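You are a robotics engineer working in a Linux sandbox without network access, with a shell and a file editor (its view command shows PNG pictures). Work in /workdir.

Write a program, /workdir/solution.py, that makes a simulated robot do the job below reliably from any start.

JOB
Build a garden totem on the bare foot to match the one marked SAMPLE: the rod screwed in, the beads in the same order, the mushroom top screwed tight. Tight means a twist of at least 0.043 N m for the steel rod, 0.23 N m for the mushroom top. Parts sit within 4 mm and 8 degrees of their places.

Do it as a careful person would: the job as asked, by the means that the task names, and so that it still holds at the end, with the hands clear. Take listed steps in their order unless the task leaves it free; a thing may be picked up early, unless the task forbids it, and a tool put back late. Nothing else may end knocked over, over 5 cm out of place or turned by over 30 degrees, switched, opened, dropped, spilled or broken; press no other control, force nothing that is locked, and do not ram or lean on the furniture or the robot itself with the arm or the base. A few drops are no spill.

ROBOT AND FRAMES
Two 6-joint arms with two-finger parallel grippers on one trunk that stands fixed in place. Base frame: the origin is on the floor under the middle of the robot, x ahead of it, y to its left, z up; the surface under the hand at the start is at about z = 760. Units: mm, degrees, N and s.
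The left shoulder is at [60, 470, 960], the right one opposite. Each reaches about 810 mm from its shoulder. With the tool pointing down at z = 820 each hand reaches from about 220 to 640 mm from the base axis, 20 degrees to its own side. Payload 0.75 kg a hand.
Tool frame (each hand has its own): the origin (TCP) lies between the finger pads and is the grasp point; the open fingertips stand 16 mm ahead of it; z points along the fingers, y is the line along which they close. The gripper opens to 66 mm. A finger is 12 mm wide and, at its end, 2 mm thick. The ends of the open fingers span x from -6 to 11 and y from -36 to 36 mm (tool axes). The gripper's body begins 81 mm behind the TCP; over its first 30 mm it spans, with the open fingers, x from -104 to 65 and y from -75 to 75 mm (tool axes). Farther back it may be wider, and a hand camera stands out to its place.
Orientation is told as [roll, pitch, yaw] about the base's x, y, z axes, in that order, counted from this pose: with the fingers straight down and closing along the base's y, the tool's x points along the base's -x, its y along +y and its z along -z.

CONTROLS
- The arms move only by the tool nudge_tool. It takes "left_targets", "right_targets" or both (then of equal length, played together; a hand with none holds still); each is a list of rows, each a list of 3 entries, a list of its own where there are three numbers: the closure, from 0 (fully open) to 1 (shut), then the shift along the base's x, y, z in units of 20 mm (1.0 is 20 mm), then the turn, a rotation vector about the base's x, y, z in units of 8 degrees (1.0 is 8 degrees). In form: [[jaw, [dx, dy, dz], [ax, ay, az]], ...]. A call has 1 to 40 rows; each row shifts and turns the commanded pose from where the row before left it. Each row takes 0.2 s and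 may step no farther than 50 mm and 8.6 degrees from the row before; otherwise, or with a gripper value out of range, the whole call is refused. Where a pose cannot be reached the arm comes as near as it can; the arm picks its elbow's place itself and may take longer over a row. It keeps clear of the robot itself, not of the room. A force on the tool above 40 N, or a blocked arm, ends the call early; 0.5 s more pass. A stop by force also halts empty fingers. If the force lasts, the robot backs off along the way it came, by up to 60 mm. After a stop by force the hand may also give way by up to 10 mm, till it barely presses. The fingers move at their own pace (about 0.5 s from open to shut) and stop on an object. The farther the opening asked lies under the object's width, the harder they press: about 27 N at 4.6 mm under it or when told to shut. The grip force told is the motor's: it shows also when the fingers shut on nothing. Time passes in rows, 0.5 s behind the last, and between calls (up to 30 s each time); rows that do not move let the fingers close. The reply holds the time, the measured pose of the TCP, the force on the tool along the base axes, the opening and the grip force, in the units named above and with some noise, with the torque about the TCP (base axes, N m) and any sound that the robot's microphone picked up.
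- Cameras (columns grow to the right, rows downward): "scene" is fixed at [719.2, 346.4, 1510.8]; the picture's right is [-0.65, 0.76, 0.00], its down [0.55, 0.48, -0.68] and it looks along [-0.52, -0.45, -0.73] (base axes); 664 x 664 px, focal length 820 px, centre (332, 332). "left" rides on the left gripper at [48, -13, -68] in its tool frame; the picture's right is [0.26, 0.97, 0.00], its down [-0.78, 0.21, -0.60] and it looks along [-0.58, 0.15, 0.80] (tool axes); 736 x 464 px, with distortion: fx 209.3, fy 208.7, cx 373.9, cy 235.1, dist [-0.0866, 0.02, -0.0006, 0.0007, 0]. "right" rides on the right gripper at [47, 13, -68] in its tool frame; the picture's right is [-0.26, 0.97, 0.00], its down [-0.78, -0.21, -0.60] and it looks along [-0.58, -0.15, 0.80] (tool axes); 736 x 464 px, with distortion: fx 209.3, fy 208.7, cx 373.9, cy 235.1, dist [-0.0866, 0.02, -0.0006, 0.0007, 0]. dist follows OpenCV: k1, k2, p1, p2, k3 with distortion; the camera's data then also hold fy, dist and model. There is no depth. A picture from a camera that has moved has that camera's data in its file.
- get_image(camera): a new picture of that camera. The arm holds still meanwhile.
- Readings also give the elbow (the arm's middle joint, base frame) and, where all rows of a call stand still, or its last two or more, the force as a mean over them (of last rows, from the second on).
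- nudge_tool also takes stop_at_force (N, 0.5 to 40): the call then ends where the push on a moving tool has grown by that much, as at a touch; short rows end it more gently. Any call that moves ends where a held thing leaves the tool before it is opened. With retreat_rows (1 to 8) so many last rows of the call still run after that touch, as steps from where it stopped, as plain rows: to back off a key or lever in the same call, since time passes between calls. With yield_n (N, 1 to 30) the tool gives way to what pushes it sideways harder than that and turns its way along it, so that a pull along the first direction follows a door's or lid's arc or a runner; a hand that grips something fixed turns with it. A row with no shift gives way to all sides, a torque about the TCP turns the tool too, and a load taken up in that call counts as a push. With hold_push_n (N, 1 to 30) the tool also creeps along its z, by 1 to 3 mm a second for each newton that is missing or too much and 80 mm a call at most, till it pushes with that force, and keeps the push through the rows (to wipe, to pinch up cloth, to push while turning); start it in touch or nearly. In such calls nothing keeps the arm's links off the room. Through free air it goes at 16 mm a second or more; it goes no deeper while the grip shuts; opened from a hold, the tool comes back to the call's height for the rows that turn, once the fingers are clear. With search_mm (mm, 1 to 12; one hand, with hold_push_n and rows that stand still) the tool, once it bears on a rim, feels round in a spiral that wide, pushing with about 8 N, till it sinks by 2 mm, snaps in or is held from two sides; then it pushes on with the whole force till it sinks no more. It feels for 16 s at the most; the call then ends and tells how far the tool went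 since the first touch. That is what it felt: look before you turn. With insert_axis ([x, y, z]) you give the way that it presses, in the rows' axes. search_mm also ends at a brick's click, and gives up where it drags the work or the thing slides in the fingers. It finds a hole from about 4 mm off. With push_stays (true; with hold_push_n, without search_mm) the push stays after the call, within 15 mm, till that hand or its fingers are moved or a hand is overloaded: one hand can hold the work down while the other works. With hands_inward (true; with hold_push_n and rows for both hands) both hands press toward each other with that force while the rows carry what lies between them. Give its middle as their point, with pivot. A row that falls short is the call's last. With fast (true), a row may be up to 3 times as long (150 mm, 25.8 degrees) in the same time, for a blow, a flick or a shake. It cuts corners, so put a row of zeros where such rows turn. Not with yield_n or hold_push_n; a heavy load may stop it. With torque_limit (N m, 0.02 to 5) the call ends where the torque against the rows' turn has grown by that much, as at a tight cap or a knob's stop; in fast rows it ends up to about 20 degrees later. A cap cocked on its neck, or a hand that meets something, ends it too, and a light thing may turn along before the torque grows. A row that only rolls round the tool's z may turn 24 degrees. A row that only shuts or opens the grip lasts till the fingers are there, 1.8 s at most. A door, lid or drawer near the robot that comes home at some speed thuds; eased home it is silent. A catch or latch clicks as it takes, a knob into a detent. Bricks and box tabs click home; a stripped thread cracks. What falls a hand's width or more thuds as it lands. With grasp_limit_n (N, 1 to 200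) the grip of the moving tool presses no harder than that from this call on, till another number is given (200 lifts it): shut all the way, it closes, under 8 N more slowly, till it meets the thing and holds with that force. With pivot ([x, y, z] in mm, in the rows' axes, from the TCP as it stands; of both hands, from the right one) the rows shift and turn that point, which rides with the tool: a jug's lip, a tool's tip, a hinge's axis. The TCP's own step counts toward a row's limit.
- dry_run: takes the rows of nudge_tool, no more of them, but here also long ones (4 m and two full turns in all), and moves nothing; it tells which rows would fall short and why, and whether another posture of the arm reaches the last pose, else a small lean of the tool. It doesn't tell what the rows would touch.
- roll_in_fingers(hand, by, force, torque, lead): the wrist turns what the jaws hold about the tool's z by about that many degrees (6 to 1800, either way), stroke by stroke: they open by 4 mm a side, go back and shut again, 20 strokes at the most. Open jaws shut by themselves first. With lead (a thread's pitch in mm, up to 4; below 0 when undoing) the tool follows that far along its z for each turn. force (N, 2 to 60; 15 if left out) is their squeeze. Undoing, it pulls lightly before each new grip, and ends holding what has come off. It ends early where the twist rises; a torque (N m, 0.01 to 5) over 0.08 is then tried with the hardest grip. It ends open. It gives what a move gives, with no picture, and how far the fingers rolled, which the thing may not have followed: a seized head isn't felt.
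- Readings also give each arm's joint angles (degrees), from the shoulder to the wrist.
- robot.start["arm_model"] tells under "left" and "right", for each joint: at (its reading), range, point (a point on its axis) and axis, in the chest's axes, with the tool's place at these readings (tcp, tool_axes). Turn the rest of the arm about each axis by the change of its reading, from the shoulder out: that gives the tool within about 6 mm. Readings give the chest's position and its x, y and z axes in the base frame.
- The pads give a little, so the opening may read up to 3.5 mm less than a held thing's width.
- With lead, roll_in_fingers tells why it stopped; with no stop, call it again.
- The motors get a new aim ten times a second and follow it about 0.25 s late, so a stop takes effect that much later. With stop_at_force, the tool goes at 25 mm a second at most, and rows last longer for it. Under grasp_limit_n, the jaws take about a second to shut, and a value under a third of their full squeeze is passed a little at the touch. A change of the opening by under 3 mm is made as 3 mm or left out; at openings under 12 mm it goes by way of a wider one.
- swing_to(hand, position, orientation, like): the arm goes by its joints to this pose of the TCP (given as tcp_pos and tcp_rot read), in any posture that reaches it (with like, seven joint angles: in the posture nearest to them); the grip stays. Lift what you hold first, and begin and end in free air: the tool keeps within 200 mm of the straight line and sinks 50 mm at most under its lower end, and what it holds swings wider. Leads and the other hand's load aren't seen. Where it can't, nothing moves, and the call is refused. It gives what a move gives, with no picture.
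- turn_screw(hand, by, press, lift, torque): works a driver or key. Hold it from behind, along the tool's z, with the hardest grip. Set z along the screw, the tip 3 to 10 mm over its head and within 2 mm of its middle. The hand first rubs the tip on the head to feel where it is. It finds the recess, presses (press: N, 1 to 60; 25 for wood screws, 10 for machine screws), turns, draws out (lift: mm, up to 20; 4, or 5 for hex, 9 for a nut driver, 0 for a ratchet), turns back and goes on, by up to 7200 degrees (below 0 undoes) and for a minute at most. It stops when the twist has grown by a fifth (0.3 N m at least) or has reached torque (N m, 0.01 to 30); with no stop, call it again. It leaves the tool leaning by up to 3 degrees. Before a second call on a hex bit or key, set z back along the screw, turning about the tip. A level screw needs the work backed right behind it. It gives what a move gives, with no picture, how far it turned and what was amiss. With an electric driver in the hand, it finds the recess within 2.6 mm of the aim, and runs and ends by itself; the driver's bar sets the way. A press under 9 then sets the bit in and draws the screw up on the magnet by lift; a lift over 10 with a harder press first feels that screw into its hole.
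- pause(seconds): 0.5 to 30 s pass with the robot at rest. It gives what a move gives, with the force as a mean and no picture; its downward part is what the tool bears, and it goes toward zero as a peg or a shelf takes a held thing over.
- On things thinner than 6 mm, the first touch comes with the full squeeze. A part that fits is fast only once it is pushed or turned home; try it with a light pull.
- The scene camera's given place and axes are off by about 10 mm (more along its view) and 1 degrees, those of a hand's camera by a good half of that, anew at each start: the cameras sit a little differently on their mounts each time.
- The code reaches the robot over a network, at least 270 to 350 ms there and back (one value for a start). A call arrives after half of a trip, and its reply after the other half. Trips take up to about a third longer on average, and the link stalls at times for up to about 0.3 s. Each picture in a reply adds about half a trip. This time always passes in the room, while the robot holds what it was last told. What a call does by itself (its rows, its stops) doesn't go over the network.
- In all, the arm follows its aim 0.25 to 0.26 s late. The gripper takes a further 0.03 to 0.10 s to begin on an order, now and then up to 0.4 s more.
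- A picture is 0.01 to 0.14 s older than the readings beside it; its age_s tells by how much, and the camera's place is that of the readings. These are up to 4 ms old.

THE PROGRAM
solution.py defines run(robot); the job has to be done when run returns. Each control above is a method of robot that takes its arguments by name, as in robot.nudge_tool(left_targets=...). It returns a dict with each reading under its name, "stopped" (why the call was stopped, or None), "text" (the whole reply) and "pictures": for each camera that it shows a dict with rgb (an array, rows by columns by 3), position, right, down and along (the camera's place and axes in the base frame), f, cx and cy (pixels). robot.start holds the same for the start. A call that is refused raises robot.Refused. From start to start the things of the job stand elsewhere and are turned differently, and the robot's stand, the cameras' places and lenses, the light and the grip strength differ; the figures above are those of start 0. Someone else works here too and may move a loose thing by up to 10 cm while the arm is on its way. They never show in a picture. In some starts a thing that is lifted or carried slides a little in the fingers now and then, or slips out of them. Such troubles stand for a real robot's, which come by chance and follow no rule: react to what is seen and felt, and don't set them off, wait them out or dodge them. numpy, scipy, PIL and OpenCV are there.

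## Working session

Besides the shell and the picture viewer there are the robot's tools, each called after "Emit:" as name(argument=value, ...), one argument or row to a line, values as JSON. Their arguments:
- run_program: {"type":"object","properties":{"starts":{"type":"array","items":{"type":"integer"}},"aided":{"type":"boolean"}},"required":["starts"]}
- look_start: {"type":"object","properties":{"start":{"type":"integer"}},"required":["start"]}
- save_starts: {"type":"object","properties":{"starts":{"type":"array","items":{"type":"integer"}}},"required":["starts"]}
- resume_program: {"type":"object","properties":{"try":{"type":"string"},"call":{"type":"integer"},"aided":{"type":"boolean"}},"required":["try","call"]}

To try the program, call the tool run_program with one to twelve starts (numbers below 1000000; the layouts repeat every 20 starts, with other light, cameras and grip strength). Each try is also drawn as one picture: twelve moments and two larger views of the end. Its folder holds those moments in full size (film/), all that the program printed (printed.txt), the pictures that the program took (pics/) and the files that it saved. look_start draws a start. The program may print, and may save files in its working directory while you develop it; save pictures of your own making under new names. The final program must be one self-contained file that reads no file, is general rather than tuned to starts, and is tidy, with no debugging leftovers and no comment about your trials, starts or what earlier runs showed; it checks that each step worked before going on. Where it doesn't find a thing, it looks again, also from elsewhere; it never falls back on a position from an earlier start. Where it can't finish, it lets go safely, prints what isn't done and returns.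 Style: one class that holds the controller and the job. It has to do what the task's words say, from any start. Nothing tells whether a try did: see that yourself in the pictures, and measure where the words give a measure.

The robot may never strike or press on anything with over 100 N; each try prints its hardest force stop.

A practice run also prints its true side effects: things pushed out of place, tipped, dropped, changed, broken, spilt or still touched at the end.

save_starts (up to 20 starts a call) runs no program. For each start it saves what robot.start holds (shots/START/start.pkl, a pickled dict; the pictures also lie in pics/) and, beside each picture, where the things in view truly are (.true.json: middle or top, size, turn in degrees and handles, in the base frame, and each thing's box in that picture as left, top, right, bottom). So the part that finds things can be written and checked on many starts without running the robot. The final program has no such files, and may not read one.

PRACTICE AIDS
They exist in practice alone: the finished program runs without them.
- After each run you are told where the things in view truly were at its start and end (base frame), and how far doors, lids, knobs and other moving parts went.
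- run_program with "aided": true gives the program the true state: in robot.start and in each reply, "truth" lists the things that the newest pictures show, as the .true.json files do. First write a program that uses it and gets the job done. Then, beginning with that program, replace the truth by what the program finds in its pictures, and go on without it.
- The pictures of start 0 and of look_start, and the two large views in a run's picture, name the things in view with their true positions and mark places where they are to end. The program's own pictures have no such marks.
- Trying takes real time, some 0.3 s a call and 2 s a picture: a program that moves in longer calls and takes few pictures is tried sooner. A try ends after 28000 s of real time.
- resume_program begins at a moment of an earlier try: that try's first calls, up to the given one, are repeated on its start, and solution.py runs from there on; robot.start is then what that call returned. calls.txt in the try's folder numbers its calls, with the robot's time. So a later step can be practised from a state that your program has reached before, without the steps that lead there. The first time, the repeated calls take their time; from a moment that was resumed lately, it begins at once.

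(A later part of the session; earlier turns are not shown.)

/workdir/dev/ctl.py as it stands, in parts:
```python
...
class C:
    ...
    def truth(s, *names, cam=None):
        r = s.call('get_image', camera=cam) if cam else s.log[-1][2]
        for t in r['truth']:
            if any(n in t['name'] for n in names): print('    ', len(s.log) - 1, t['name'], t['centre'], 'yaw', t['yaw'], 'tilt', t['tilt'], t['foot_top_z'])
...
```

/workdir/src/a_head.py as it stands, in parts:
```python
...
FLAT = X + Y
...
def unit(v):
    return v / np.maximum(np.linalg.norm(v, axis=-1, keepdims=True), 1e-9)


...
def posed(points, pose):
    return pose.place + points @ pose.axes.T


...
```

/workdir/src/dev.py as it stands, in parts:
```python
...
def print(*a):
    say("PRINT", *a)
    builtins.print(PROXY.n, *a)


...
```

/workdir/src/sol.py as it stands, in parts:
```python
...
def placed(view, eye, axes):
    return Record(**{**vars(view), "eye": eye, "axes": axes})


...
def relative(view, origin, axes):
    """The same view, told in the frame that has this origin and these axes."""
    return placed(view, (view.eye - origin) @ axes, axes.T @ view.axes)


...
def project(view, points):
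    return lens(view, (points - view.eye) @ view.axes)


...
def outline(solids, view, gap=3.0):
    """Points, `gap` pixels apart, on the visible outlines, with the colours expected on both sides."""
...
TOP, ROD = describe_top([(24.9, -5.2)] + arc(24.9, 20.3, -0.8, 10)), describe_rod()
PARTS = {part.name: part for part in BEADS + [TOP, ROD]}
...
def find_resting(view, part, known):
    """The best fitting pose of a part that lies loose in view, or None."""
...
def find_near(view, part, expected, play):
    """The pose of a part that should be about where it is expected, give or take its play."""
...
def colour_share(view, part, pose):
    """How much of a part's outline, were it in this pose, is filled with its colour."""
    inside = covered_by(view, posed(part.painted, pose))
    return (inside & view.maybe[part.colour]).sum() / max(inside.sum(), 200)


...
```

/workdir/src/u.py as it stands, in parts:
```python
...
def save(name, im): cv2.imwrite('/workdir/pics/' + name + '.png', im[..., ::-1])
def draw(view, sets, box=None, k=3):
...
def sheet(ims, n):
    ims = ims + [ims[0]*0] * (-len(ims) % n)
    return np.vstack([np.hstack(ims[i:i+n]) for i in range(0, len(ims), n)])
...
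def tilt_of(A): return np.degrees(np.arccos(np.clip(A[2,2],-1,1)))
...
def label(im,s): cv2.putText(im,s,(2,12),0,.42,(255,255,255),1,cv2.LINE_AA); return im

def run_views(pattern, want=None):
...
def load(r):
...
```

```bash
cd /workdir; awk '($1>=170 && $1<=200) || ($1>=310 && $1<=425)' runs/035_start238/log.txt | grep -v "  look" | cut -c1-200
```

```text
 171   338   pick_up blue bead -> right | true [-131.  -33.   53.] t1 y80
 173   342      held blue bead est [  1.3  -4.1 197.9] t0 true [  2.  -4. 199.] t0 y69 foot [ 0.  0. 15.] t0 y-91 w 48.5
 175   344      held blue bead est [  1.   -1.4 179.9] t0 true [  2.  -1. 181.] t0 y69 foot [ 0.  0. 15.] t0 y-91 w 48.5
 185   358      sink -3.5/0 -1.8/-2 -0.1/1 -2.9/0 -1.2/0 0.0/1 -1.5/2 -1.4/2
 186   358      held blue bead est [ -0.9  -0.2 165.7] t0 true [  0.   0. 166.] t0 y69 foot [ 0.  0. 15.] t0 y-91 w 48.5
 186   358   touch got 13.3 end [ -0.9  -0.3 150.7] true [  0.   0. 166.] t0 y69 foot [ 0.  0. 15.] t0 y-91
 189   366   let_go right 199.00 -> None 
 190   366   height_on_totem view blue bead -> None | true [-1.  0. 45.] t0 y69
 190   366 PRINT Trouble: the blue bead doesn't show on the totem
 192   370   recover -> None 
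 194   374   view_spot [ 0.  0. 45.] 190 0.44 -> view 
 194   374   height_on_totem view blue bead -> -0.92 | true [-1.  0. 45.] t0 y69
 194   374 == STEP add yellow bead
 194   374   grasp yellow bead right pose pose([-59.8 104.8   7.2] z[-0.0, 0.0, 1.0] q0.61) true [-60. 105.   8.] t0 y179 q [59.3 47.3 72.   1.4 36.7 -0.6] lean 24 lack 6.4 ease 1.0
 310   565   pick_up purple bead -> left | true [-164.  148.   42.] t0 y149
 312   571      held purple bead est [  2.   -0.1 206.5] t0 true [  2.  -1. 207.] t0 y99 foot [ 0.  0. 15.] t0 y-91 w 32.8
 314   573      held purple bead est [  3.5  -0.7 184.5] t0 true [  3.  -1. 185.] t1 y100 foot [ 0.  0. 15.] t0 y-91 w 32.8
 321   583      sink 5.9/2 8.3/0
 322   583      held purple bead est [  1.7   0.6 185.3] t0 true [  1.   0. 185.] t0 y100 foot [ 0.  0. 15.] t0 y-91 w 32.8
 322   583   touch got -8.3 end [  1.7   0.6 172.3] true [  1.   0. 185.] t0 y100 foot [ 0.  0. 15.] t0 y-91
 324   585      held purple bead est [  3.4  -1.  213.5] t0 true [  3.  -1. 214.] t0 y100 foot [ 0.  0. 15.] t0 y-91 w 32.8
 326   588      held purple bead est [  2.5  -0.  184.6] t0 true [  2.  -1. 185.] t1 y100 foot [ 0.  0. 15.] t0 y-91 w 32.8
 332   596      sink 6.3/2
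 333   596      held purple bead est [  2.1  -1.8 185.2] t0 true [  2.  -2. 185.] t0 y100 foot [ 0.  0. 15.] t0 y-91 w 32.8
 333   596   touch got -8.2 end [  2.1  -1.7 172.2] true [  2.  -2. 185.] t0 y100 foot [ 0.  0. 15.] t0 y-91
 335   598      held purple bead est [  4.   -4.2 211. ] t0 true [  3.  -5. 211.] t0 y100 foot [ 0.  0. 15.] t0 y-91 w 32.8
 337   601      held purple bead est [  1.   -0.6 183.3] t0 true [  2.  -3. 185.] t1 y100 foot [ 0.  0. 15.] t0 y-91 w 32.8
 348   616      sink 1.7/3 1.9/2 1.8/2 1.8/1 4.1/0 6.4/-1
 349   616      held purple bead est [  1.1   0.2 175.5] t0 true [  2.  -3. 177.] t0 y100 foot [ 0.  0. 15.] t0 y-91 w 32.8
 349   616   touch got 1.5 end [  1.1   0.2 162.5] true [  2.  -3. 177.] t0 y100 foot [ 0.  0. 15.] t0 y-91
 351   618      held purple bead est [  4.3  -4.2 202.9] t0 true [  3.  -5. 203.] t0 y100 foot [ 0.  0. 15.] t0 y-91 w 32.8
 353   621      held purple bead est [  1.4  -0.6 183.9] t0 true [ -1.   1. 183.] t1 y100 foot [ 0.  0. 15.] t0 y-91 w 32.8
 362   633      sink 3.0/1 3.7/0 5.9/0 8.4/1
 363   633      held purple bead est [  3.1   0.4 181.6] t0 true [  1.   2. 181.] t0 y100 foot [ 0.  0. 15.] t0 y-91 w 32.8
 363   633   touch got -4.6 end [  3.1   0.4 168.6] true [  1.   2. 181.] t0 y100 foot [ 0.  0. 15.] t0 y-91
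 365   635      held purple bead est [  1.9   1.  203.3] t0 true [  1.   1. 204.] t1 y100 foot [ 0.  0. 15.] t0 y-91 w 32.8
 367   638      held purple bead est [  2.8   0.7 181.1] t0 true [ -1.  -2. 181.] t1 y100 foot [ 0.  0. 15.] t0 y-91 w 32.8
 379   654      sink -0.4/2 -1.1/2 0.2/-1 2.6/0 3.6/2 5.4/4 7.4/4
 380   654      held purple bead est [  3.3   0.7 174.3] t0 true [  0.  -1. 174.] t0 y100 foot [ 0.  0. 15.] t0 y-91 w 32.8
 380   654   touch got 2.7 end [  3.3   0.6 161.3] true [  0.  -1. 174.] t0 y100 foot [ 0.  0. 15.] t0 y-91
 382   656      held purple bead est [  2.4  -2.4 196. ] t0 true [  1.  -3. 196.] t0 y100 foot [ 0.  0. 15.] t0 y-91 w 32.8
 384   658      held purple bead est [  0.7  -0.5 181.7] t0 true [  2.   1. 182.] t1 y100 foot [ 0.  0. 15.] t0 y-91 w 32.8
 396   674      sink -0.1/1 -0.3/2 0.8/2 2.1/2 3.7/3 5.7/2 7.2/1
 397   674      held purple bead est [  0.2  -1.4 174.1] t0 true [  2.   0. 174.] t0 y100 foot [ 1.  0. 15.] t0 y-91 w 32.8
 397   674   touch got 2.9 end [  0.2  -1.4 161.1] true [  2.   0. 174.] t0 y100 foot [ 1.  0. 15.] t0 y-91
 399   677      held purple bead est [  4.7   1.2 195.7] t0 true [  4.   1. 196.] t0 y100 foot [ 1.  0. 15.] t0 y-91 w 32.8
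 399   677 PRINT Trouble: the purple bead doesn't go in
 400   679   recover -> None 
 402   681      held purple bead est [  2.5   0.6 195.8] t0 true [  1.   0. 196.] t1 y100 foot [ 1.  0. 15.] t0 y-91 w 32.8
 404   684      held purple bead est [  2.    1.  179.9] t0 true [  1.   1. 180.] t0 y100 foot [ 1.  0. 15.] t0 y-91 w 32.8
 417   701      sink -2.5/2 -2.0/2 1.9/-4 4.5/1 3.0/1 2.2/1 3.8/1 3.8/1
 418   701      held purple bead est [  1.8  -0.4 168.7] t0 true [  1.  -1. 169.] t0 y100 foot [ 1.  0. 15.] t0 y-91 w 32.8
 418   701   touch got 8.3 end [  1.8  -0.5 155.7] true [  1.  -1. 169.] t0 y100 foot [ 1.  0. 15.] t0 y-91
 421   707   let_go left 199.00 -> None 
 422   707   height_on_totem view purple bead -> -0.19 | true [  1.   0. 139.] t0 y100
 422   707 == STEP add mushroom top
 422   707   grasp mushroom top left pose pose([141.8 181.   11.7] z[0.25, 0.7, -0.67] q0.60) true [141. 181.  11.] t131 y-69 q [-19.9  58.2  58.  -51.7  60.6 -68.7] lean 90 lack 0.0 ease 0.6
```

```bash
cd /workdir; awk '$1>=200 && $1<=262' runs/035_start236/log.txt | grep  "  look" | cut -c1-220; echo; awk '$1>=380 && $1<=570' runs/035_start236/log.txt | grep -v "  look" | cut -c1-200 | grep -v "held" | head -50; cat src/u.py
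```

```text
 204   435   look right q0.00 at [-134.4 -255.7   76.2] dq [-0.1  0.2  0.1 -1.  -0.5  0.7] foot [0. 0.] cpu 0.2 | bl [-4.9  3.1 -1.8] t0/0 q0.43
 206   438   look right q0.02 at [-136.4 -256.    35.2] dq [-0.1  0.2  0.1 -1.  -0.4  0.7] foot [0. 0.] cpu 0.3 | 
 210   443   look right q0.05 at [-136.3 -254.4   12.1] dq [-0.2  0.2  0.1 -0.9 -0.3  0.4] foot [0. 0.] cpu 0.2 | 
 212   450   look right q0.52 at [-167.5 -295.   230.7] dq [-0.1  0.3  0.1 -1.4 -0.4  0.9] foot [-0.1  0. ] cpu 0.4 | bl [-0.5 -0.  -0. ] t0/0 q0.67; ye [ 1.1 -0.1 -0.5] t0/0 q0.67
 215   457   look right q0.48 at [-133.5 -263.6   77.7] dq [-0.   0.3 -0.3 -1.2  0.3  2.4] foot [ 0.1 -0.1] cpu 0.5 | bl [-0.9 -1.7 -0.3] t0/0 q0.64; gr [-0.2 -2.1 -0.2] t0/0 q0.59; pu [-1.1 -2.1  0. ] t0/0 q0.74; mu [ 1
 217   460   look right q0.45 at [-133.4 -266.7   36.8] dq [ 0.   0.3 -0.3 -1.2  0.3  2.6] foot [ 0.1 -0. ] cpu 0.5 | bl [-1.5 -1.4 -0.4] t0/0 q0.51; gr [-0.7 -1.7 -0.2] t0/0 q0.51; pu [-1.2 -1.5 -0. ] t0/0 q0.65; mu [27
 220   464   look right q0.37 at [-134.5 -265.9   10.8] dq [ 0.1  0.3 -0.3 -1.2  0.4  2.6] foot [0. 0.] cpu 0.4 | gr [-0.8  4.5 -0. ] t52/0 q0.43; pu [-1.7  6.2 -0.5] t0/0 q0.77
 224   475   look right q0.58 at [ -4.3  -0.9 206.5] dq [ 0.1  0.3 -0.4 -1.3  0.2  2.7] foot [-0.3 -0.2] cpu 0.3 | mu [ 0.   0.7 -0.6] t0/0 q0.82
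 226   478   look right q0.58 at [ -1.8  -3.8 184.9] dq [ 0.1  0.3 -0.4 -1.4  0.2  2.8] foot [-0.4 -0.2] cpu 0.3 | mu [-0.   0.7 -0.6] t0/0 q0.75
 235   489   look right q0.61 at [ -1.2  -1.8 184.3] dq [ 0.1  0.3 -0.5 -1.4  0.2  2.8] foot [-0.1 -0.1] cpu 0.3 | mu [-0.1  0.8 -0.6] t0/0 q0.80
 237   491   look right q0.60 at [  0.4  -1.8 204.1] dq [ 0.1  0.3 -0.5 -1.4  0.2  2.8] foot [-0.  -0.1] cpu 0.2 | mu [-0.2  0.8 -0.6] t0/0 q0.80
 239   494   look right q0.61 at [  0.2  -4.4 190.9] dq [ 0.1  0.3 -0.5 -1.4  0.3  2.8] foot [-0.1 -0.1] cpu 0.2 | mu [-0.3  0.7 -0.6] t0/0 q0.79
 245   501   look right q0.61 at [ -1.9  -0.8 188.9] dq [ 0.1  0.3 -0.5 -1.5  0.2  2.9] foot [ 0.3 -0. ] cpu 0.3 | mu [-0.1  0.6 -0.7] t0/0 q0.77
 247   503   look right q0.60 at [  0.5  -1.8 206.5] dq [ 0.1  0.3 -0.5 -1.5  0.2  2.9] foot [ 0.2 -0. ] cpu 0.2 | mu [-0.2  0.7 -0.6] t0/0 q0.83
 250   508   look right q0.59 at [ -1.5  -3.6 211.9] dq [ 0.2  0.3 -0.5 -1.5  0.3  2.9] foot [ 0.2 -0.1] cpu 0.3 | mu [-0.3  0.5 -0.6] t0/0 q0.79
 252   510   look right q0.59 at [ -1.3  -3.5 196.3] dq [ 0.2  0.3 -0.5 -1.5  0.3  2.9] foot [ 0.1 -0. ] cpu 0.3 | mu [-0.4  0.6 -0.5] t0/0 q0.81
 260   520   look right q0.61 at [ -2.4  -2.  188.7] dq [ 0.2  0.3 -0.5 -1.6  0.3  2.9] foot [0.2 0.1] cpu 0.3 | mu [-0.3  0.9 -0.6] t0/0 q0.78
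 262   522   look right q0.59 at [ -1.3  -1.7 211. ] dq [ 0.2  0.3 -0.5 -1.6  0.3  2.9] foot [ 0.3 -0. ] cpu 0.3 | mu [-0.3  0.5 -0.5] t0/0 q0.80

 389   681      sink -0.0/0 -1.7/0 -1.2/-3 -0.5/-3 -3.8/1 -4.9/-2 -0.1/-5 0.7/1
 390   681   touch got 11.4 end [ -0.1   0.5 152.6] true [  2.  -1. 164.] t0 y33 foot [ 1.  1. 15.] t0 y-90
 393   690   let_go right 199.00 -> None 
 394   690   height_on_totem view blue bead -> 1.34 | true [ 1. -1. 45.] t0 y33
 394   690 == STEP add yellow bead
 394   690   grasp yellow bead right pose pose([ 67.1 -82.1   7.5] z[0.0, 0.0, 1.0] q0.67) true [ 66. -82.   8.] t0 y-83 q [ 46.6  68.2  35.6 -33.9  51.3  58.5] lean 39 lack 6.4 ease -2.6
 410   716   approach yellow bead 0.20 -> pose([ 59.9 -80.8  20.6] z[0.64, 0.02, -0.76]) | true [ 66. -82.   8.] t0 y-83
 412   720   pick_up yellow bead -> right | true [ 66. -84.  44.] t0 y-82
 427   741      sink -2.3/-1 -0.4/1 1.5/1 3.6/2 5.3/6 7.3/5
 428   741   touch got 0.5 end [  4.2  -2.1 163.5] true [  8.  -1. 171.] t1 y-36 foot [ 1.  1. 15.] t0 y-90
 443   761      sink 1.4/-1 -0.0/0 2.0/2 3.7/2 4.9/8 6.8/8
 444   761   touch got 1.1 end [  3.5   0.1 162.9] true [  7.   1. 171.] t6 y-33 foot [ 1.  1. 15.] t0 y-90
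 446   763      hold changed pose([ 5.6  0.  10.8] z[-0.63, -0.0, -0.77]) -> pose([ 4.1  0.1 10.7] z[-0.72, 0.0, -0.69] q0.41) est [  4.4  -1.7 188.7]
 446   763 PRINT Trouble: the yellow bead doesn't go in
 447   766   recover -> None 
 460   783      sink -0.0/-1 1.1/-2 2.8/5 4.9/5 6.7/6
 461   783   touch got -0.7 end [  3.2  -0.3 164.7] true [  6.   0. 171.] t0 y-32 foot [ 1.  1. 15.] t0 y-90
 475   801      sink 1.0/-1 2.3/-1 2.6/4 4.6/5 6.5/8
 476   801   touch got -0.6 end [  4.3  -0.9 164.6] true [  7.   0. 171.] t1 y-32 foot [ 1.  1. 15.] t0 y-90
 491   821      sink -1.9/-1 1.2/1 0.4/7 2.4/3 4.4/7 6.2/8
 492   821   touch got 1.6 end [  3.4  -0.3 162.4] true [  8.   2. 171.] t2 y-32 foot [ 1.  1. 15.] t0 y-90
 501   833      sink 1.3/1 2.9/3 4.8/6 6.6/8
 502   833   touch got -2.8 end [  5.2  -1.2 166.8] true [  7.  -2. 171.] t1 y-31 foot [ 1.  1. 15.] t0 y-90
 516   851      sink -1.2/4 0.8/4 2.8/5 4.7/6 6.0/9
 517   851   touch got -0.1 end [  5.9  -1.4 164.1] true [ 10.  -4. 171.] t2 y-30 foot [ 2.  1. 15.] t0 y-90
 534   873      sink 1.1/0 1.2/-3 -3.4/1 0.3/-1 -4.0/2 -0.6/0 -2.8/-1 2.3/-5
 535   873   touch got 9.3 end [  2.1  -0.1 154.7] true [  3.   2. 162.] t2 y-30 foot [ 2.  1. 15.] t0 y-90
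 538   882   let_go right 199.00 -> None 
 539   882   height_on_totem view yellow bead -> 0.03 | true [ 1.  1. 68.] t0 y-30
 539   882 == STEP add green bead
 539   882   grasp green bead right pose pose([-124.8  -88.5   18. ] z[-0.73, -0.3, 0.61] q0.43) true [-123.  -93.   18.] t0 y-156 q [  51.6   46.5   69.2    0.3   58.9 -151.2] lean 47 lack 0.0 ease 0
 542   891   approach green bead 0.20 -> None | true [-123.  -93.   18.] t0 y-156
 542   891   grasp green bead left pose pose([-124.6  -93.1   17.7] z[0.01, 0.0, 1.0] q0.66) true [-123.  -93.   18.] t0 y-156 q [-54.7  48.3  69.4  -3.7  38.4  -5.6] lean 24 lack 0.0 ease 1.0
 551   916   approach green bead 0.20 -> pose([-125.2  -92.4   25.6] z[0.24, -0.34, -0.91]) | true [-123.  -93.   18.] t0 y-156
 553   921   pick_up green bead -> left | true [-123.  -91.   56.] t1 y-157
 568   941      sink -2.9/0 -0.4/0 -0.9/0 0.2/0 -1.2/1 0.3/0 -2.1/3 -1.6/-1
 569   941   touch got 13.8 end [  0.3   1.9 150.2] true [  1.   2. 168.] t0 y-144 foot [ 2.  1. 15.] t0 y-90
from sol import *
import pickle, json, glob, time
np.set_printoptions(suppress=True, linewidth=200, precision=2)
def save(name, im): cv2.imwrite('/workdir/pics/' + name + '.png', im[..., ::-1])
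def draw(view, sets, box=None, k=3):
    im = np.clip(view.rgb, 0, 255).astype(np.uint8)
    x0, y0, x1, y1 = box or (0, 0, im.shape[1], im.shape[0])
    im = cv2.copyMakeBorder(im, 300, 300, 300, 300, cv2.BORDER_CONSTANT)
    im = cv2.resize(im[y0+300:y1+300, x0+300:x1+300], None, fx=k, fy=k, interpolation=cv2.INTER_CUBIC)
    for pts, col in zip(sets, [(0,255,255),(255,0,255),(255,255,255),(0,0,0)]*9):
        for p in pts:
            if np.abs(p).max()<2000: cv2.circle(im, (int(((p[0] - x0 + .5) * k - .5) * 16), int(((p[1] - y0 + .5) * k - .5) * 16)), 16, col, -1, cv2.LINE_AA, 4)
    return im
def sheet(ims, n):
    ims = ims + [ims[0]*0] * (-len(ims) % n)
    return np.vstack([np.hstack(ims[i:i+n]) for i in range(0, len(ims), n)])
def shot(i):
    s = pickle.load(open('/workdir/shots/%d/start.pkl' % i, 'rb')); T = {}
    for f in glob.glob('/workdir/shots/%d/pics/*.true.json' % i):
        for t in json.load(open(f))['things']: T[t['name']] = t
    return s, list(T.values())
NAMES = {'blue bead':'blue','yellow bead':'yellow','green bead':'green','pink bead':'pink','purple bead':'purple','mushroom top':'top','steel rod':'rod'}
def board_of(truth):
    f = [t for t in truth if 'totem board' in t['name']][0]; B = about_z(np.radians(f['yaw'] + 90))
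    return np.array(f['centre']) * FLAT + B @ [30, 0, 0] + 770 * Z, B
def things(truth, o, B): return {NAMES[t['name']]: Record(p=(np.array(t['centre']) - o) @ B, tilt=t['tilt'], yaw=t['yaw']) for t in truth if t['name'] in NAMES}
def views():
    V=[]
    for d in pickle.load(open('/workdir/src/views.pkl','rb')):
        v=make_view(d['pic']); p,R=d['tool']; v=placed(v,p+R@d['mount'][0],R@d['mount'][1]); v.white=measure_white(v)
        v.tool=d['tool']; v.opening=d['opening']; v.force=d['force']; v.tag='%s/%d'%(d['run'],d['i']); v.parts=things(d['truth'],d['o'],d['B']); v.B=d['B']
        if v.white is None: v.white=V[-1].white
        V.append(v)
    return V
def start_views():
    V=[]
    for i in range(20):
        s,T=shot(i); o,B=board_of(T)
        for h in SHOULDER:
            v=relative(make_view(s['pictures'][h]),o,B); v.white=measure_white(v)
            if v.white is None: continue
            x,m=search_board(v)
            x,C,q=fit_board(v,BOARD,x,np.diag(np.r_[[15]*3,[.06]*3,.7,.7,.02]**2))
            if q>.35:
                w=shifted(v,x); p,R=read_pose(s,h); m=relative(make_view(s['pictures'][h]),p,R); m=find_mount(m,66)
                Rt=w.axes@m.axes.T; w.tool=(w.eye-Rt@m.eye,Rt); w.opening=66; w.force=0; w.tag='shot%d%s'%(i,h[0]); w.parts=things(T,o,B); w.B=B; V.append(w)
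    return V
K=dict(zip(['blue','yellow','green','pink','purple','top'],BEADS+[TOP]))
def prep(v): sort_colours(v); return v
def all_views(): return [prep(v) for v in views()+pickle.load(open('/workdir/src/sviews.pkl','rb'))]
def tilt_of(A): return np.degrees(np.arccos(np.clip(A[2,2],-1,1)))
def show_fit(v,part,f,size=300):
    e=outline(part.solids,relative(v,f.place,f.axes),4); c=project(v,f.place); r=int(36/np.linalg.norm(f.place-v.eye)*209*1.2)
    k=max(1,int(round(size/2/r))); b=(int(c[0])-r,int(c[1])-r,int(c[0])+r,int(c[1])+r)
    return cv2.resize(draw(v,[e.pixels],b,k),(size,size))
def label(im,s): cv2.putText(im,s,(2,12),0,.42,(255,255,255),1,cv2.LINE_AA); return im

def run_views(pattern, want=None):
    out=[]
    for d in sorted(glob.glob('/workdir/runs/'+pattern)):
        try: V=pickle.load(open(d+'/views.pkl','rb'))[0]
        except Exception: continue
        for r in V:
            r=Record(**r); r.dir=d; r.tag=d.split('/')[-1].replace('_start','/')+':%d'%r.n
            if want is None or want(r): out.append(r)
    return out
PICS={}
def load(r):
    if r.dir not in PICS:
        V=pickle.load(open(r.dir+'/views.pkl','rb'))[0]; F=sorted([f for f in glob.glob(r.dir+'/pics/*.png')],key=lambda f:int(f.split('/')[-1].split('_')[0]))
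        PICS[r.dir]=dict(zip([v['n'] for v in V][::-1],F[::-1]))
    f=PICS[r.dir][r.n]; assert r.hand in f,(f,r.tag)
    v=Record(eye=r.eye,axes=r.axes,focal=r.lens[0],middle=r.lens[1],dist=r.lens[2],rgb=cv2.imread(f)[...,::-1].astype(np.float32),white=r.white,quality=r.quality,tag=r.tag)
    tool=Record(**r.tool); v.tool=tool; v.carried=[posed(c,tool) for c in finger_corners(r.opening,-45.)]
    sort_colours(v); return v
```

```bash
cd /workdir/src; cat > t50.py <<'EOF'
from u import *
import sys
R=[]
for pat in ['029*','033*','034*','035*']:
    V=run_views(pat)
    prev=None
    for r in V:
        if r.part and r.part!='steel rod' and (prev is None or prev.dir!=r.dir or not prev.part) and r.part in r.truth and r.truth[r.part]['age']==0:
            if np.linalg.norm(r.tool['place'][:2])<30: R.append(r)
        prev=r
print(len(R))
out=[]
for r in R:
    tool=Record(**r.tool); held=Record(**r.held); part=PARTS[r.part]
    true=(r.truth[r.part]['p']-tool.place)@tool.axes
    v=load(r); w=placed(v,*r.mount)
    s=find_near(w,part,held,np.array([2,1,2.0]))
    out.append((r.tag,r.part,tool.axes,held.place-true,s.place-true,s.quality,r.hand))
pickle.dump(out,open('t50.pkl','wb'))
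EOF
time python3 t50.py
cat > t51.py <<'EOF'
from u import *
out=pickle.load(open('t50.pkl','rb'))
def hor(A,e):
    w=A@e; o=unit(A[:,2]*FLAT) if abs(A[2,2])<.99 else unit(-A[:,0]*FLAT); side=np.cross(Z,o)
    return np.array([w@o,w@side,w[2]])
for name in PARTS:
    S=[o for o in out if o[1]==name]
    if not S: continue
    a=np.array([hor(o[2],o[3]) for o in S]); b=np.array([hor(o[2],o[4]) for o in S]); q=np.array([o[5] for o in S])
    print(name,len(S),'prior mean',a.mean(0),'sd',a.std(0),'| fit mean',b.mean(0),'sd',b.std(0),'q',np.percentile(q,[10,50,90]), 'avg sd',((a+b)/2).std(0))
for o in out:
    a,b=hor(o[2],o[3]),hor(o[2],o[4])
    if max(np.hypot(*a[:2]),np.hypot(*b[:2]))>2.2: print(o[0],o[1],o[6],a,b,'%.2f'%o[5])
EOF
python3 t51.py
```

```text
246
blue bead 41 prior mean [-1.17  0.08 -0.03] sd [0.69 0.68 0.7 ] | fit mean [-0.94  0.11  0.05] sd [0.57 0.72 0.5 ] q [0.36 0.45 0.52] avg sd [0.56 0.7  0.56]
yellow bead 41 prior mean [-1.34  0.17  0.06] sd [0.98 0.57 1.26] | fit mean [-1.11  0.19 -0.11] sd [0.74 0.6  0.68] q [0.42 0.49 0.57] avg sd [0.8  0.58 0.85]
green bead 41 prior mean [-0.72  0.28  0.25] sd [1.09 0.74 0.73] | fit mean [-1.45  0.33  0.49] sd [0.79 0.8  0.51] q [0.35 0.4  0.54] avg sd [0.9  0.77 0.55]
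pink bead 41 prior mean [-0.55  0.2  -0.62] sd [0.92 0.63 0.69] | fit mean [-0.4   0.25 -0.5 ] sd [0.85 0.66 0.7 ] q [0.39 0.45 0.53] avg sd [0.84 0.64 0.64]
purple bead 41 prior mean [-1.02  0.11  0.03] sd [0.92 0.54 0.62] | fit mean [-0.78  0.15  0.01] sd [0.74 0.56 0.52] q [0.4  0.48 0.55] avg sd [0.75 0.55 0.54]
mushroom top 41 prior mean [-0.77  0.06  0.4 ] sd [0.73 0.54 1.03] | fit mean [-1.11  0.1   0.54] sd [0.87 0.57 0.57] q [0.43 0.5  0.58] avg sd [0.75 0.55 0.73]
029/19:316 yellow bead right [-1.38 -0.72  0.55] [-2.13 -0.76  1.14] 0.40
029/19:348 green bead right [-1.8   0.01 -0.7 ] [-2.23  0.02 -0.28] 0.54
029/19:382 pink bead right [-1.53 -0.24 -0.4 ] [-2.23 -0.67  1.2 ] 0.43
029/19:455 mushroom top right [-1.24 -0.57  0.01] [-2.3  -0.49 -0.01] 0.48
029/69:287 yellow bead left [-3.59  0.42 -0.96] [-1.65  0.55 -0.9 ] 0.53
029/69:338 green bead left [-2.07 -0.38 -0.13] [-2.18 -0.34  0.89] 0.45
029/69:369 pink bead left [-2.47  0.29 -0.76] [-1.85  0.48 -0.81] 0.45
029/69:402 purple bead right [-2.25  1.86  0.83] [-1.74  1.75  0.4 ] 0.54
029/69:487 mushroom top left [-2.3   0.14  1.02] [-1.71 -0.07  0.21] 0.53
029/71:292 green bead right [-1.52  2.24  1.37] [-1.92  2.33  0.7 ] 0.38
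029/73:327 yellow bead right [-2.05 -0.49  0.54] [-2.24 -0.62  0.34] 0.42
029/73:379 green bead right [-2.62 -0.52  1.06] [-2.26 -0.55  0.53] 0.45
029/76:315 pink bead left [-2.68 -0.09 -1.67] [-1.3  -0.18 -1.24] 0.39
029/76:361 purple bead left [-2.42 -0.01  0.02] [-2.18 -0.12 -0.15] 0.45
029/76:387 mushroom top left [-2.22  0.28 -0.49] [-2.23  0.08 -0.69] 0.48
033/201:336 green bead left [-1.5  -0.54  0.84] [-2.22 -0.57  0.93] 0.43
033/203:208 yellow bead left [-2.21 -0.7   0.37] [-2.   -0.68  0.23] 0.54
033/203:240 green bead left [-1.22  0.14 -0.03] [-2.92  0.03  0.73] 0.48
033/206:434 mushroom top right [-1.98  0.67  0.43] [-2.65  0.58  0.85] 0.50
033/208:247 yellow bead right [-2.13  1.12 -1.11] [-1.11  1.07 -1.44] 0.49
033/211:314 green bead right [-1.14  1.86  0.5 ] [-1.75  1.96  0.39] 0.34
034/212:188 blue bead left [-2.45  0.08 -0.15] [-2.02  0.1  -0.31] 0.47
034/212:249 green bead left [-1.83 -0.01  1.22] [-2.71 -0.03  1.51] 0.38
034/214:252 green bead right [-2.8   0.41  1.46] [-1.82  0.67  1.07] 0.40
034/217:272 green bead right [1.4  2.21 0.28] [0.38 2.2  0.24] 0.37
034/219:310 yellow bead right [-2.63 -0.8   0.64] [-2.63 -0.84  0.88] 0.47
034/219:342 green bead right [-2.08 -0.02  0.8 ] [-2.36  0.07  0.1 ] 0.49
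034/219:374 pink bead right [-1.07 -0.27 -0.4 ] [-2.82 -0.49  0.85] 0.40
034/219:409 purple bead right [-3.31  0.42 -0.21] [-1.96  0.42 -0.06] 0.49
034/219:479 mushroom top right [-2.52 -0.38  0.1 ] [-3.37 -0.27  0.22] 0.54
034/224:228 blue bead left [-2.93 -0.11  0.13] [-0.47 -0.12  0.32] 0.37
034/229:265 green bead left [-1.98 -0.4   0.5 ] [-2.34 -0.52  0.86] 0.47
035/210:209 yellow bead left [-2.64  0.38  0.19] [-1.11  0.68  0.09] 0.49
035/231:280 green bead right [-1.28  0.95  1.37] [-2.02  1.13  1.01] 0.32
035/233:277 yellow bead right [-2.58 -0.43  0.23] [-2.36 -0.58  0.8 ] 0.44
035/233:310 green bead right [-1.76 -0.81  0.57] [-2.33 -0.91  0.06] 0.53
035/233:410 mushroom top right [-1.67 -0.27 -0.19] [-2.58 -0.37  0.34] 0.58
035/234:309 purple bead left [-2.6   0.04  0.89] [-1.72  0.02  0.1 ] 0.48
035/235:253 green bead left [-1.21 -0.02  0.27] [-2.26 -0.28  0.71] 0.43
035/236:224 blue bead right [-1.87  1.22  0.23] [-1.58  1.35  0.19] 0.41
035/236:414 yellow bead right [-3.56  1.47  0.04] [-2.71  1.59  0.15] 0.38
035/256:196 blue bead right [-0.84  1.46 -1.33] [-2.01  1.57 -0.09] 0.41
real	0m38.173s
user	0m36.752s
sys	0m1.010s
```

```bash
cd /workdir/src; cat > t52.py <<'EOF'
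from u import *
V={r.tag:r for r in run_views('035*')}
ims=[]
for t in ['035/236:224','035/236:226','035/236:414','035/238:312']:
    r=V[t]; v=load(r); tool=Record(**r.tool); held=Record(**r.held); part=PARTS[r.part]
    p=Record(place=posed(held.place,tool),axes=tool.axes@held.axes)
    e=outline(part.solids,relative(v,p.place,p.axes),6)
    f=r.truth['bare totem foot']['p']*FLAT
    e2=outline(ROD.solids,relative(v,f+Z*92,np.eye(3)),6)
    ims.append(label(draw(v,[e.pixels,e2.pixels],(220,120,520,400),2),t))
save('a',sheet(ims,2))
EOF
python3 t52.py
```

```text
(no output)
```

View /workdir/pics/a.png

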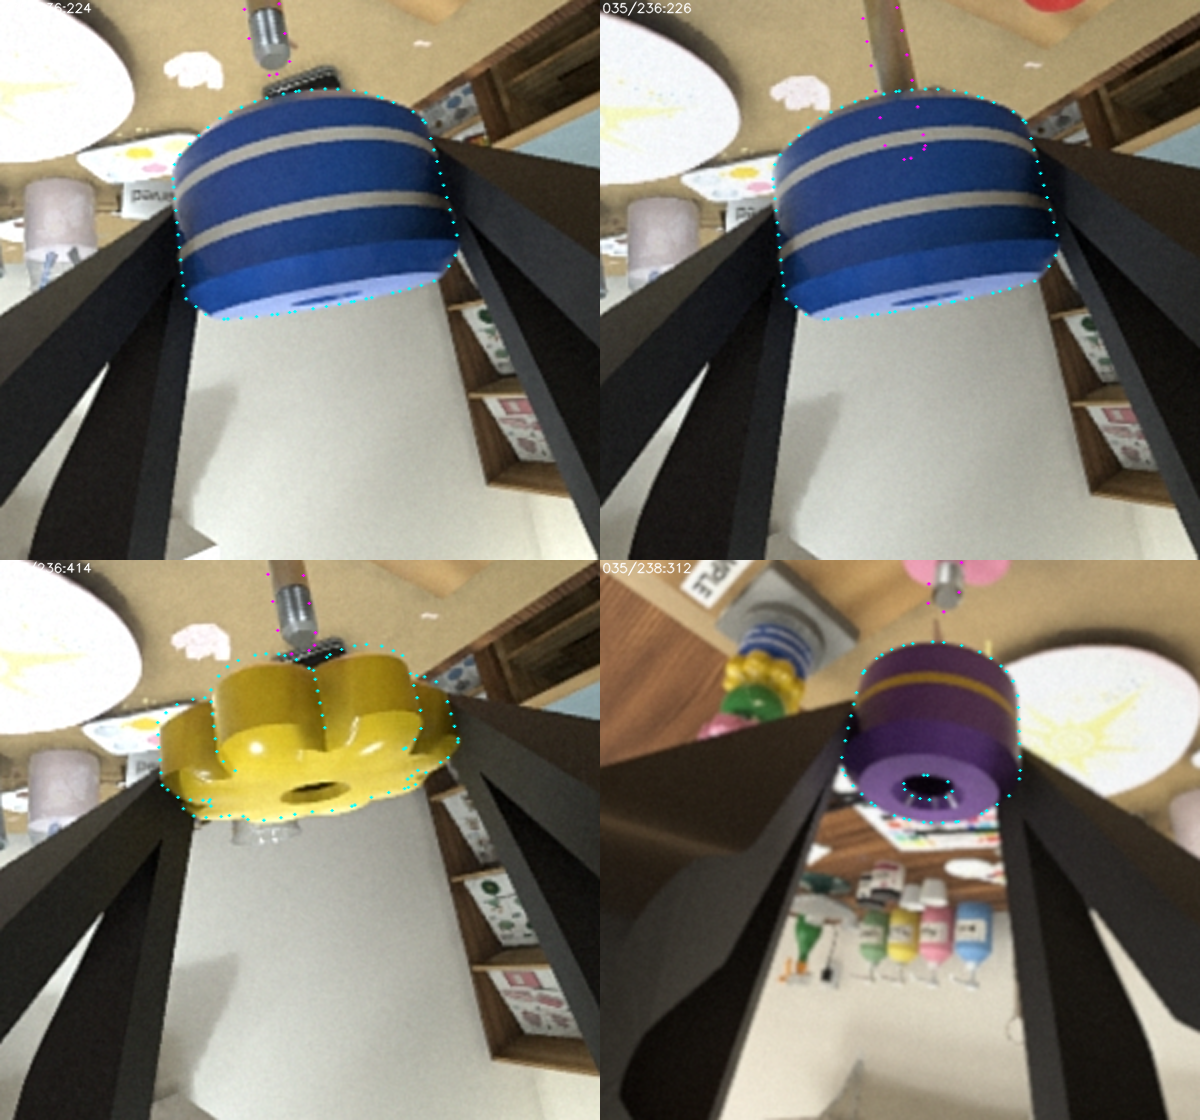

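```bash
cd /workdir/src; cat > t53.py <<'EOF'
from u import *
out=pickle.load(open('t50.pkl','rb')); tags={o[0]:o for o in out}
V={r.tag:r for p in ['034*','035*'] for r in run_views(p) if r.tag in tags}
ims=[]
for t,r in list(V.items())[::5][:28]:
    v=load(r); f=r.truth['bare totem foot']['p']*FLAT
    e2=outline(ROD.solids,relative(v,f+Z*92,np.eye(3)),3)
    c=project(v,f+Z*160).astype(int)
    ims.append(label(draw(v,[e2.pixels],(c[0]-21,c[1]-26,c[0]+21,c[1]+22),5),t))
save('a',sheet(ims,7))
EOF
python3 t53.py
```

```text
(no output)
```

View /workdir/pics/a.png

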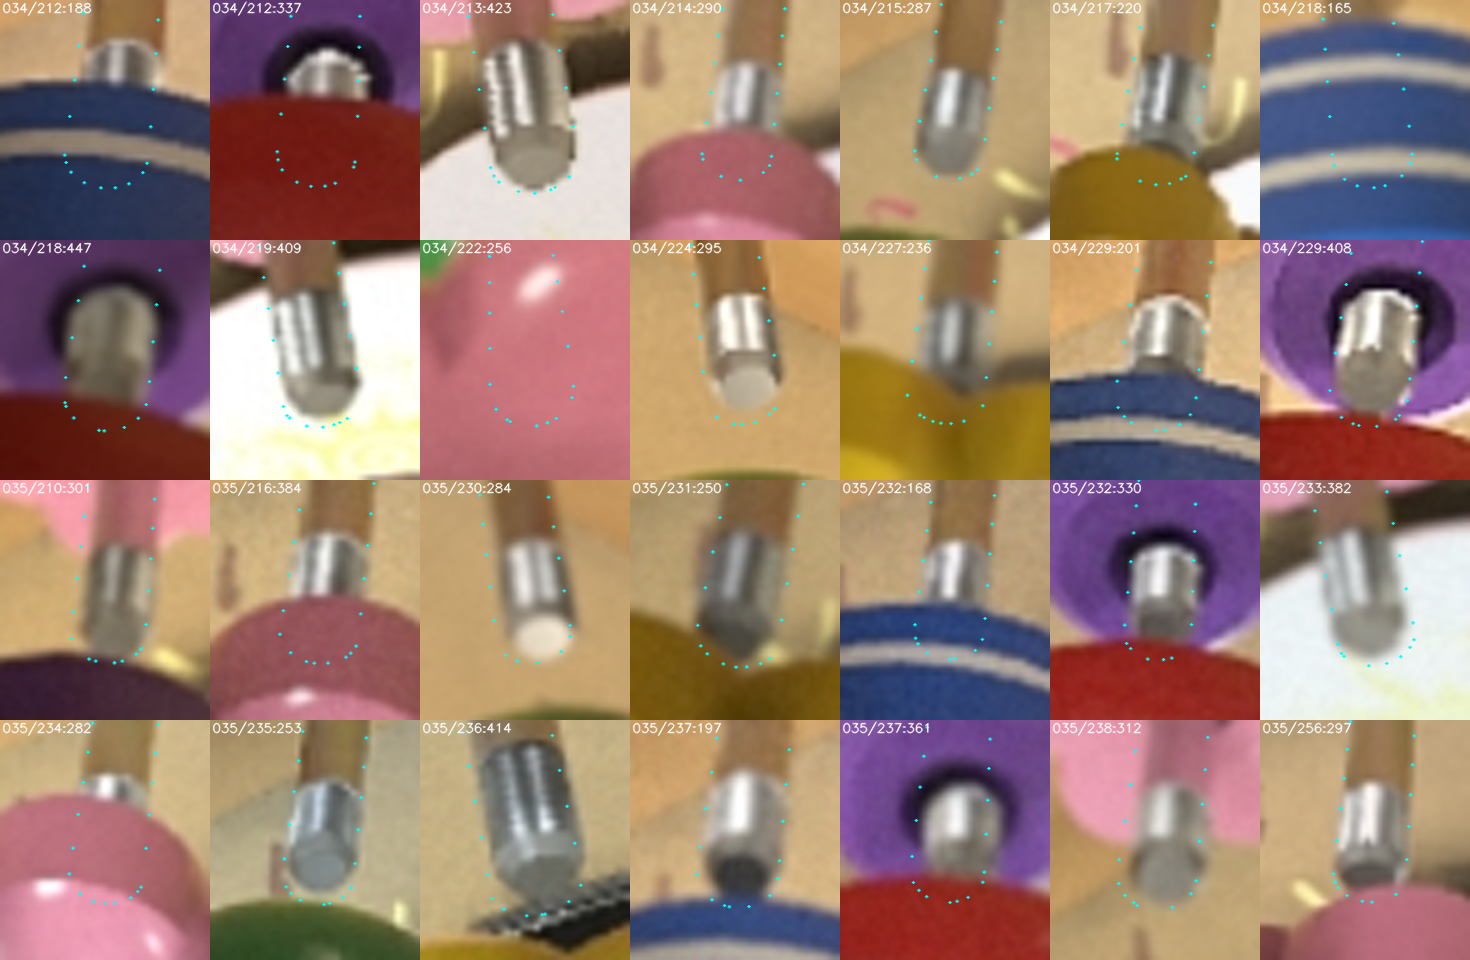

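```bash
cd /workdir/src; cat > t54.py <<'EOF'
from u import *
rows={'bead':[], 'rod':[]}
for pat in ['029*','033*','034*','035*']:
    prev=None
    for r in run_views(pat):
        if r.part and (prev is None or prev.dir!=r.dir or not prev.part) and r.part in r.truth and r.truth[r.part]['age']==0 and np.linalg.norm(r.tool['place'][:2])<30:
            tool=Record(**r.tool); e=posed(r.held['place'],tool)-r.truth[r.part]['p']
            o=unit(-tool.axes[:,0]*FLAT); lean=np.degrees(np.arccos(-tool.axes[2,2]))
            f=r.foot-r.truth['bare totem foot']['p']*FLAT
            rows['rod' if r.part=='steel rod' else 'bead'].append(np.r_[e,o[:2],lean,r.hand=='left',f[:2],int(r.dir.split('start')[1])+1000*int(r.dir.split('/')[-1][:3])])
        prev=r
for k,R in rows.items():
    R=np.array(R); n=len(R)
    o=R[:,3:5]; s=np.c_[-o[:,1],o[:,0]]
    A=np.r_[np.c_[np.ones(n),np.zeros(n),o[:,0],s[:,0]],np.c_[np.zeros(n),np.ones(n),o[:,1],s[:,1]]]; b=np.r_[R[:,0],R[:,1]]
    x=np.linalg.lstsq(A,b,rcond=None)[0]; print(k,n,'const',x[:2],'out,side',x[2:],'res',(b-A@x).std(),'se',np.sqrt(np.diag(np.linalg.inv(A.T@A)))*(b-A@x).std(),'foot err',R[:,7:9].mean(0),R[:,7:9].std(0))
    eo=(R[:,:2]*o).sum(1)
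    for lo,hi in ((0,15),(15,22),(22,28),(28,36),(36,50)):
        m=(R[:,5]>=lo)&(R[:,5]<hi)
        if m.any(): print('  lean',lo,hi,m.sum(),eo[m].mean().round(2),eo[m].std().round(2))
    for h in (0,1): print('  hand',h,eo[R[:,6]==h].mean(), ((R[:,:2]*s).sum(1))[R[:,6]==h].mean())
    g=R[:,9]*2+R[:,6]; within=np.concatenate([eo[g==u]-eo[g==u].mean() for u in np.unique(g) if (g==u).sum()>2] or [[0]]); print('  within-arm sd',within.std(),'total',eo.std())
EOF
python3 t54.py
```

```text
bead 246 const [-0.51 -0.1 ] out,side [-0.6   0.43] res 0.7718431031141695 se [0.09 0.09 0.09 0.09] foot err [-0.38  0.33] [0.58 0.47]
  lean 0 15 25 -0.62 0.68
  lean 15 22 23 -0.67 0.79
  lean 22 28 111 -0.91 0.91
  lean 28 36 33 -0.72 0.91
  lean 36 50 54 -1.34 1.03
  hand 0 -1.1060419661602585 0.3397341989127236
  hand 1 -0.8511473325786132 0.07503308438097689
  within-arm sd 0.6701014628984938 total 0.9398941136257066
rod 44 const [-0.26  0.3 ] out,side [ 0.24 -0.07] res 0.5252771075486817 se [0.15 0.15 0.15 0.15] foot err [-0.05  0.03] [0.18 0.25]
  lean 28 36 34 -0.1 0.55
  lean 36 50 10 -0.01 0.79
  hand 0 0.2985657325635879 0.09066636678070451
  hand 1 -0.22402361187900854 0.00809031436191237
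  within-arm sd 0.0 total 0.6118046220903044
```

```bash
cd /workdir/src; cat > t55.py <<'EOF'
from u import *
V={r.tag:r for r in run_views('035*')}
ims=[]
for t,name in [('035/216:240','yellow bead'),('035/216:252','yellow bead'),('035/216:263','yellow bead'),('035/216:275','yellow bead'),('035/216:288','yellow bead'),('035/236:210','blue bead')]:
    r=V[t]; v=load(r); part=PARTS[name]; p=Record(**r.poses[name])
    e=outline(part.solids,relative(v,p.place,p.axes),6)
    f=find_resting(v,part,p)
    print(t,'share %.2f'%colour_share(v,part,p),f and (f.place,f.quality,tilt_of(f.axes)),p.place, r.truth[name]['p'], 'white',v.white)
    im=draw(v,[e.pixels],(250,130,510,330),2)
    m=cv2.resize((np.stack([v.surely[part.colour],v.maybe[part.colour],v.maybe[part.colour]],-1)*255).astype(np.uint8)[130:330,250:510],(130,100))
    im[-100:,:130]=m
    ims.append(label(im,t))
save('a',sheet(ims,3))
EOF
python3 t55.py
```

```text
035/216:240 share 0.28 None [ 65.93 -81.88   8.17] [ 66. -82.   8.] white [136.28 126.37 116.92]
035/216:252 share 0.39 None [ 65.83 -81.78   8.12] [ 66. -82.   8.] white [138.94 129.67 121.54]
035/216:263 share 0.40 None [ 65.89 -81.78   8.1 ] [ 66. -82.   8.] white [135.4  126.37 115.38]
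035/216:275 share 0.44 (array([ 91.03, -76.98,   2.94]), np.float64(0.19487737136171518), np.float64(5.088708498610362)) [ 65.84 -81.82   8.16] [ 66. -82.   8.] white [128.32 118.68 109.23]
035/216:288 share 0.48 (array([ 67.03, -81.84,   7.95]), np.float64(0.3260383205224533), np.float64(0.213587572473823)) [ 67.03 -81.84   7.95] [ 66. -82.   8.] white [137.17 128.57 120.  ]
035/236:210 share 0.71 (array([-139.27, -264.57,    8.25]), np.float64(0.13242411194578366), np.float64(22.43932509163641)) [-137.9  -257.87    3.22] [-133. -261.    5.] white [121.24 126.37 126.15]
```

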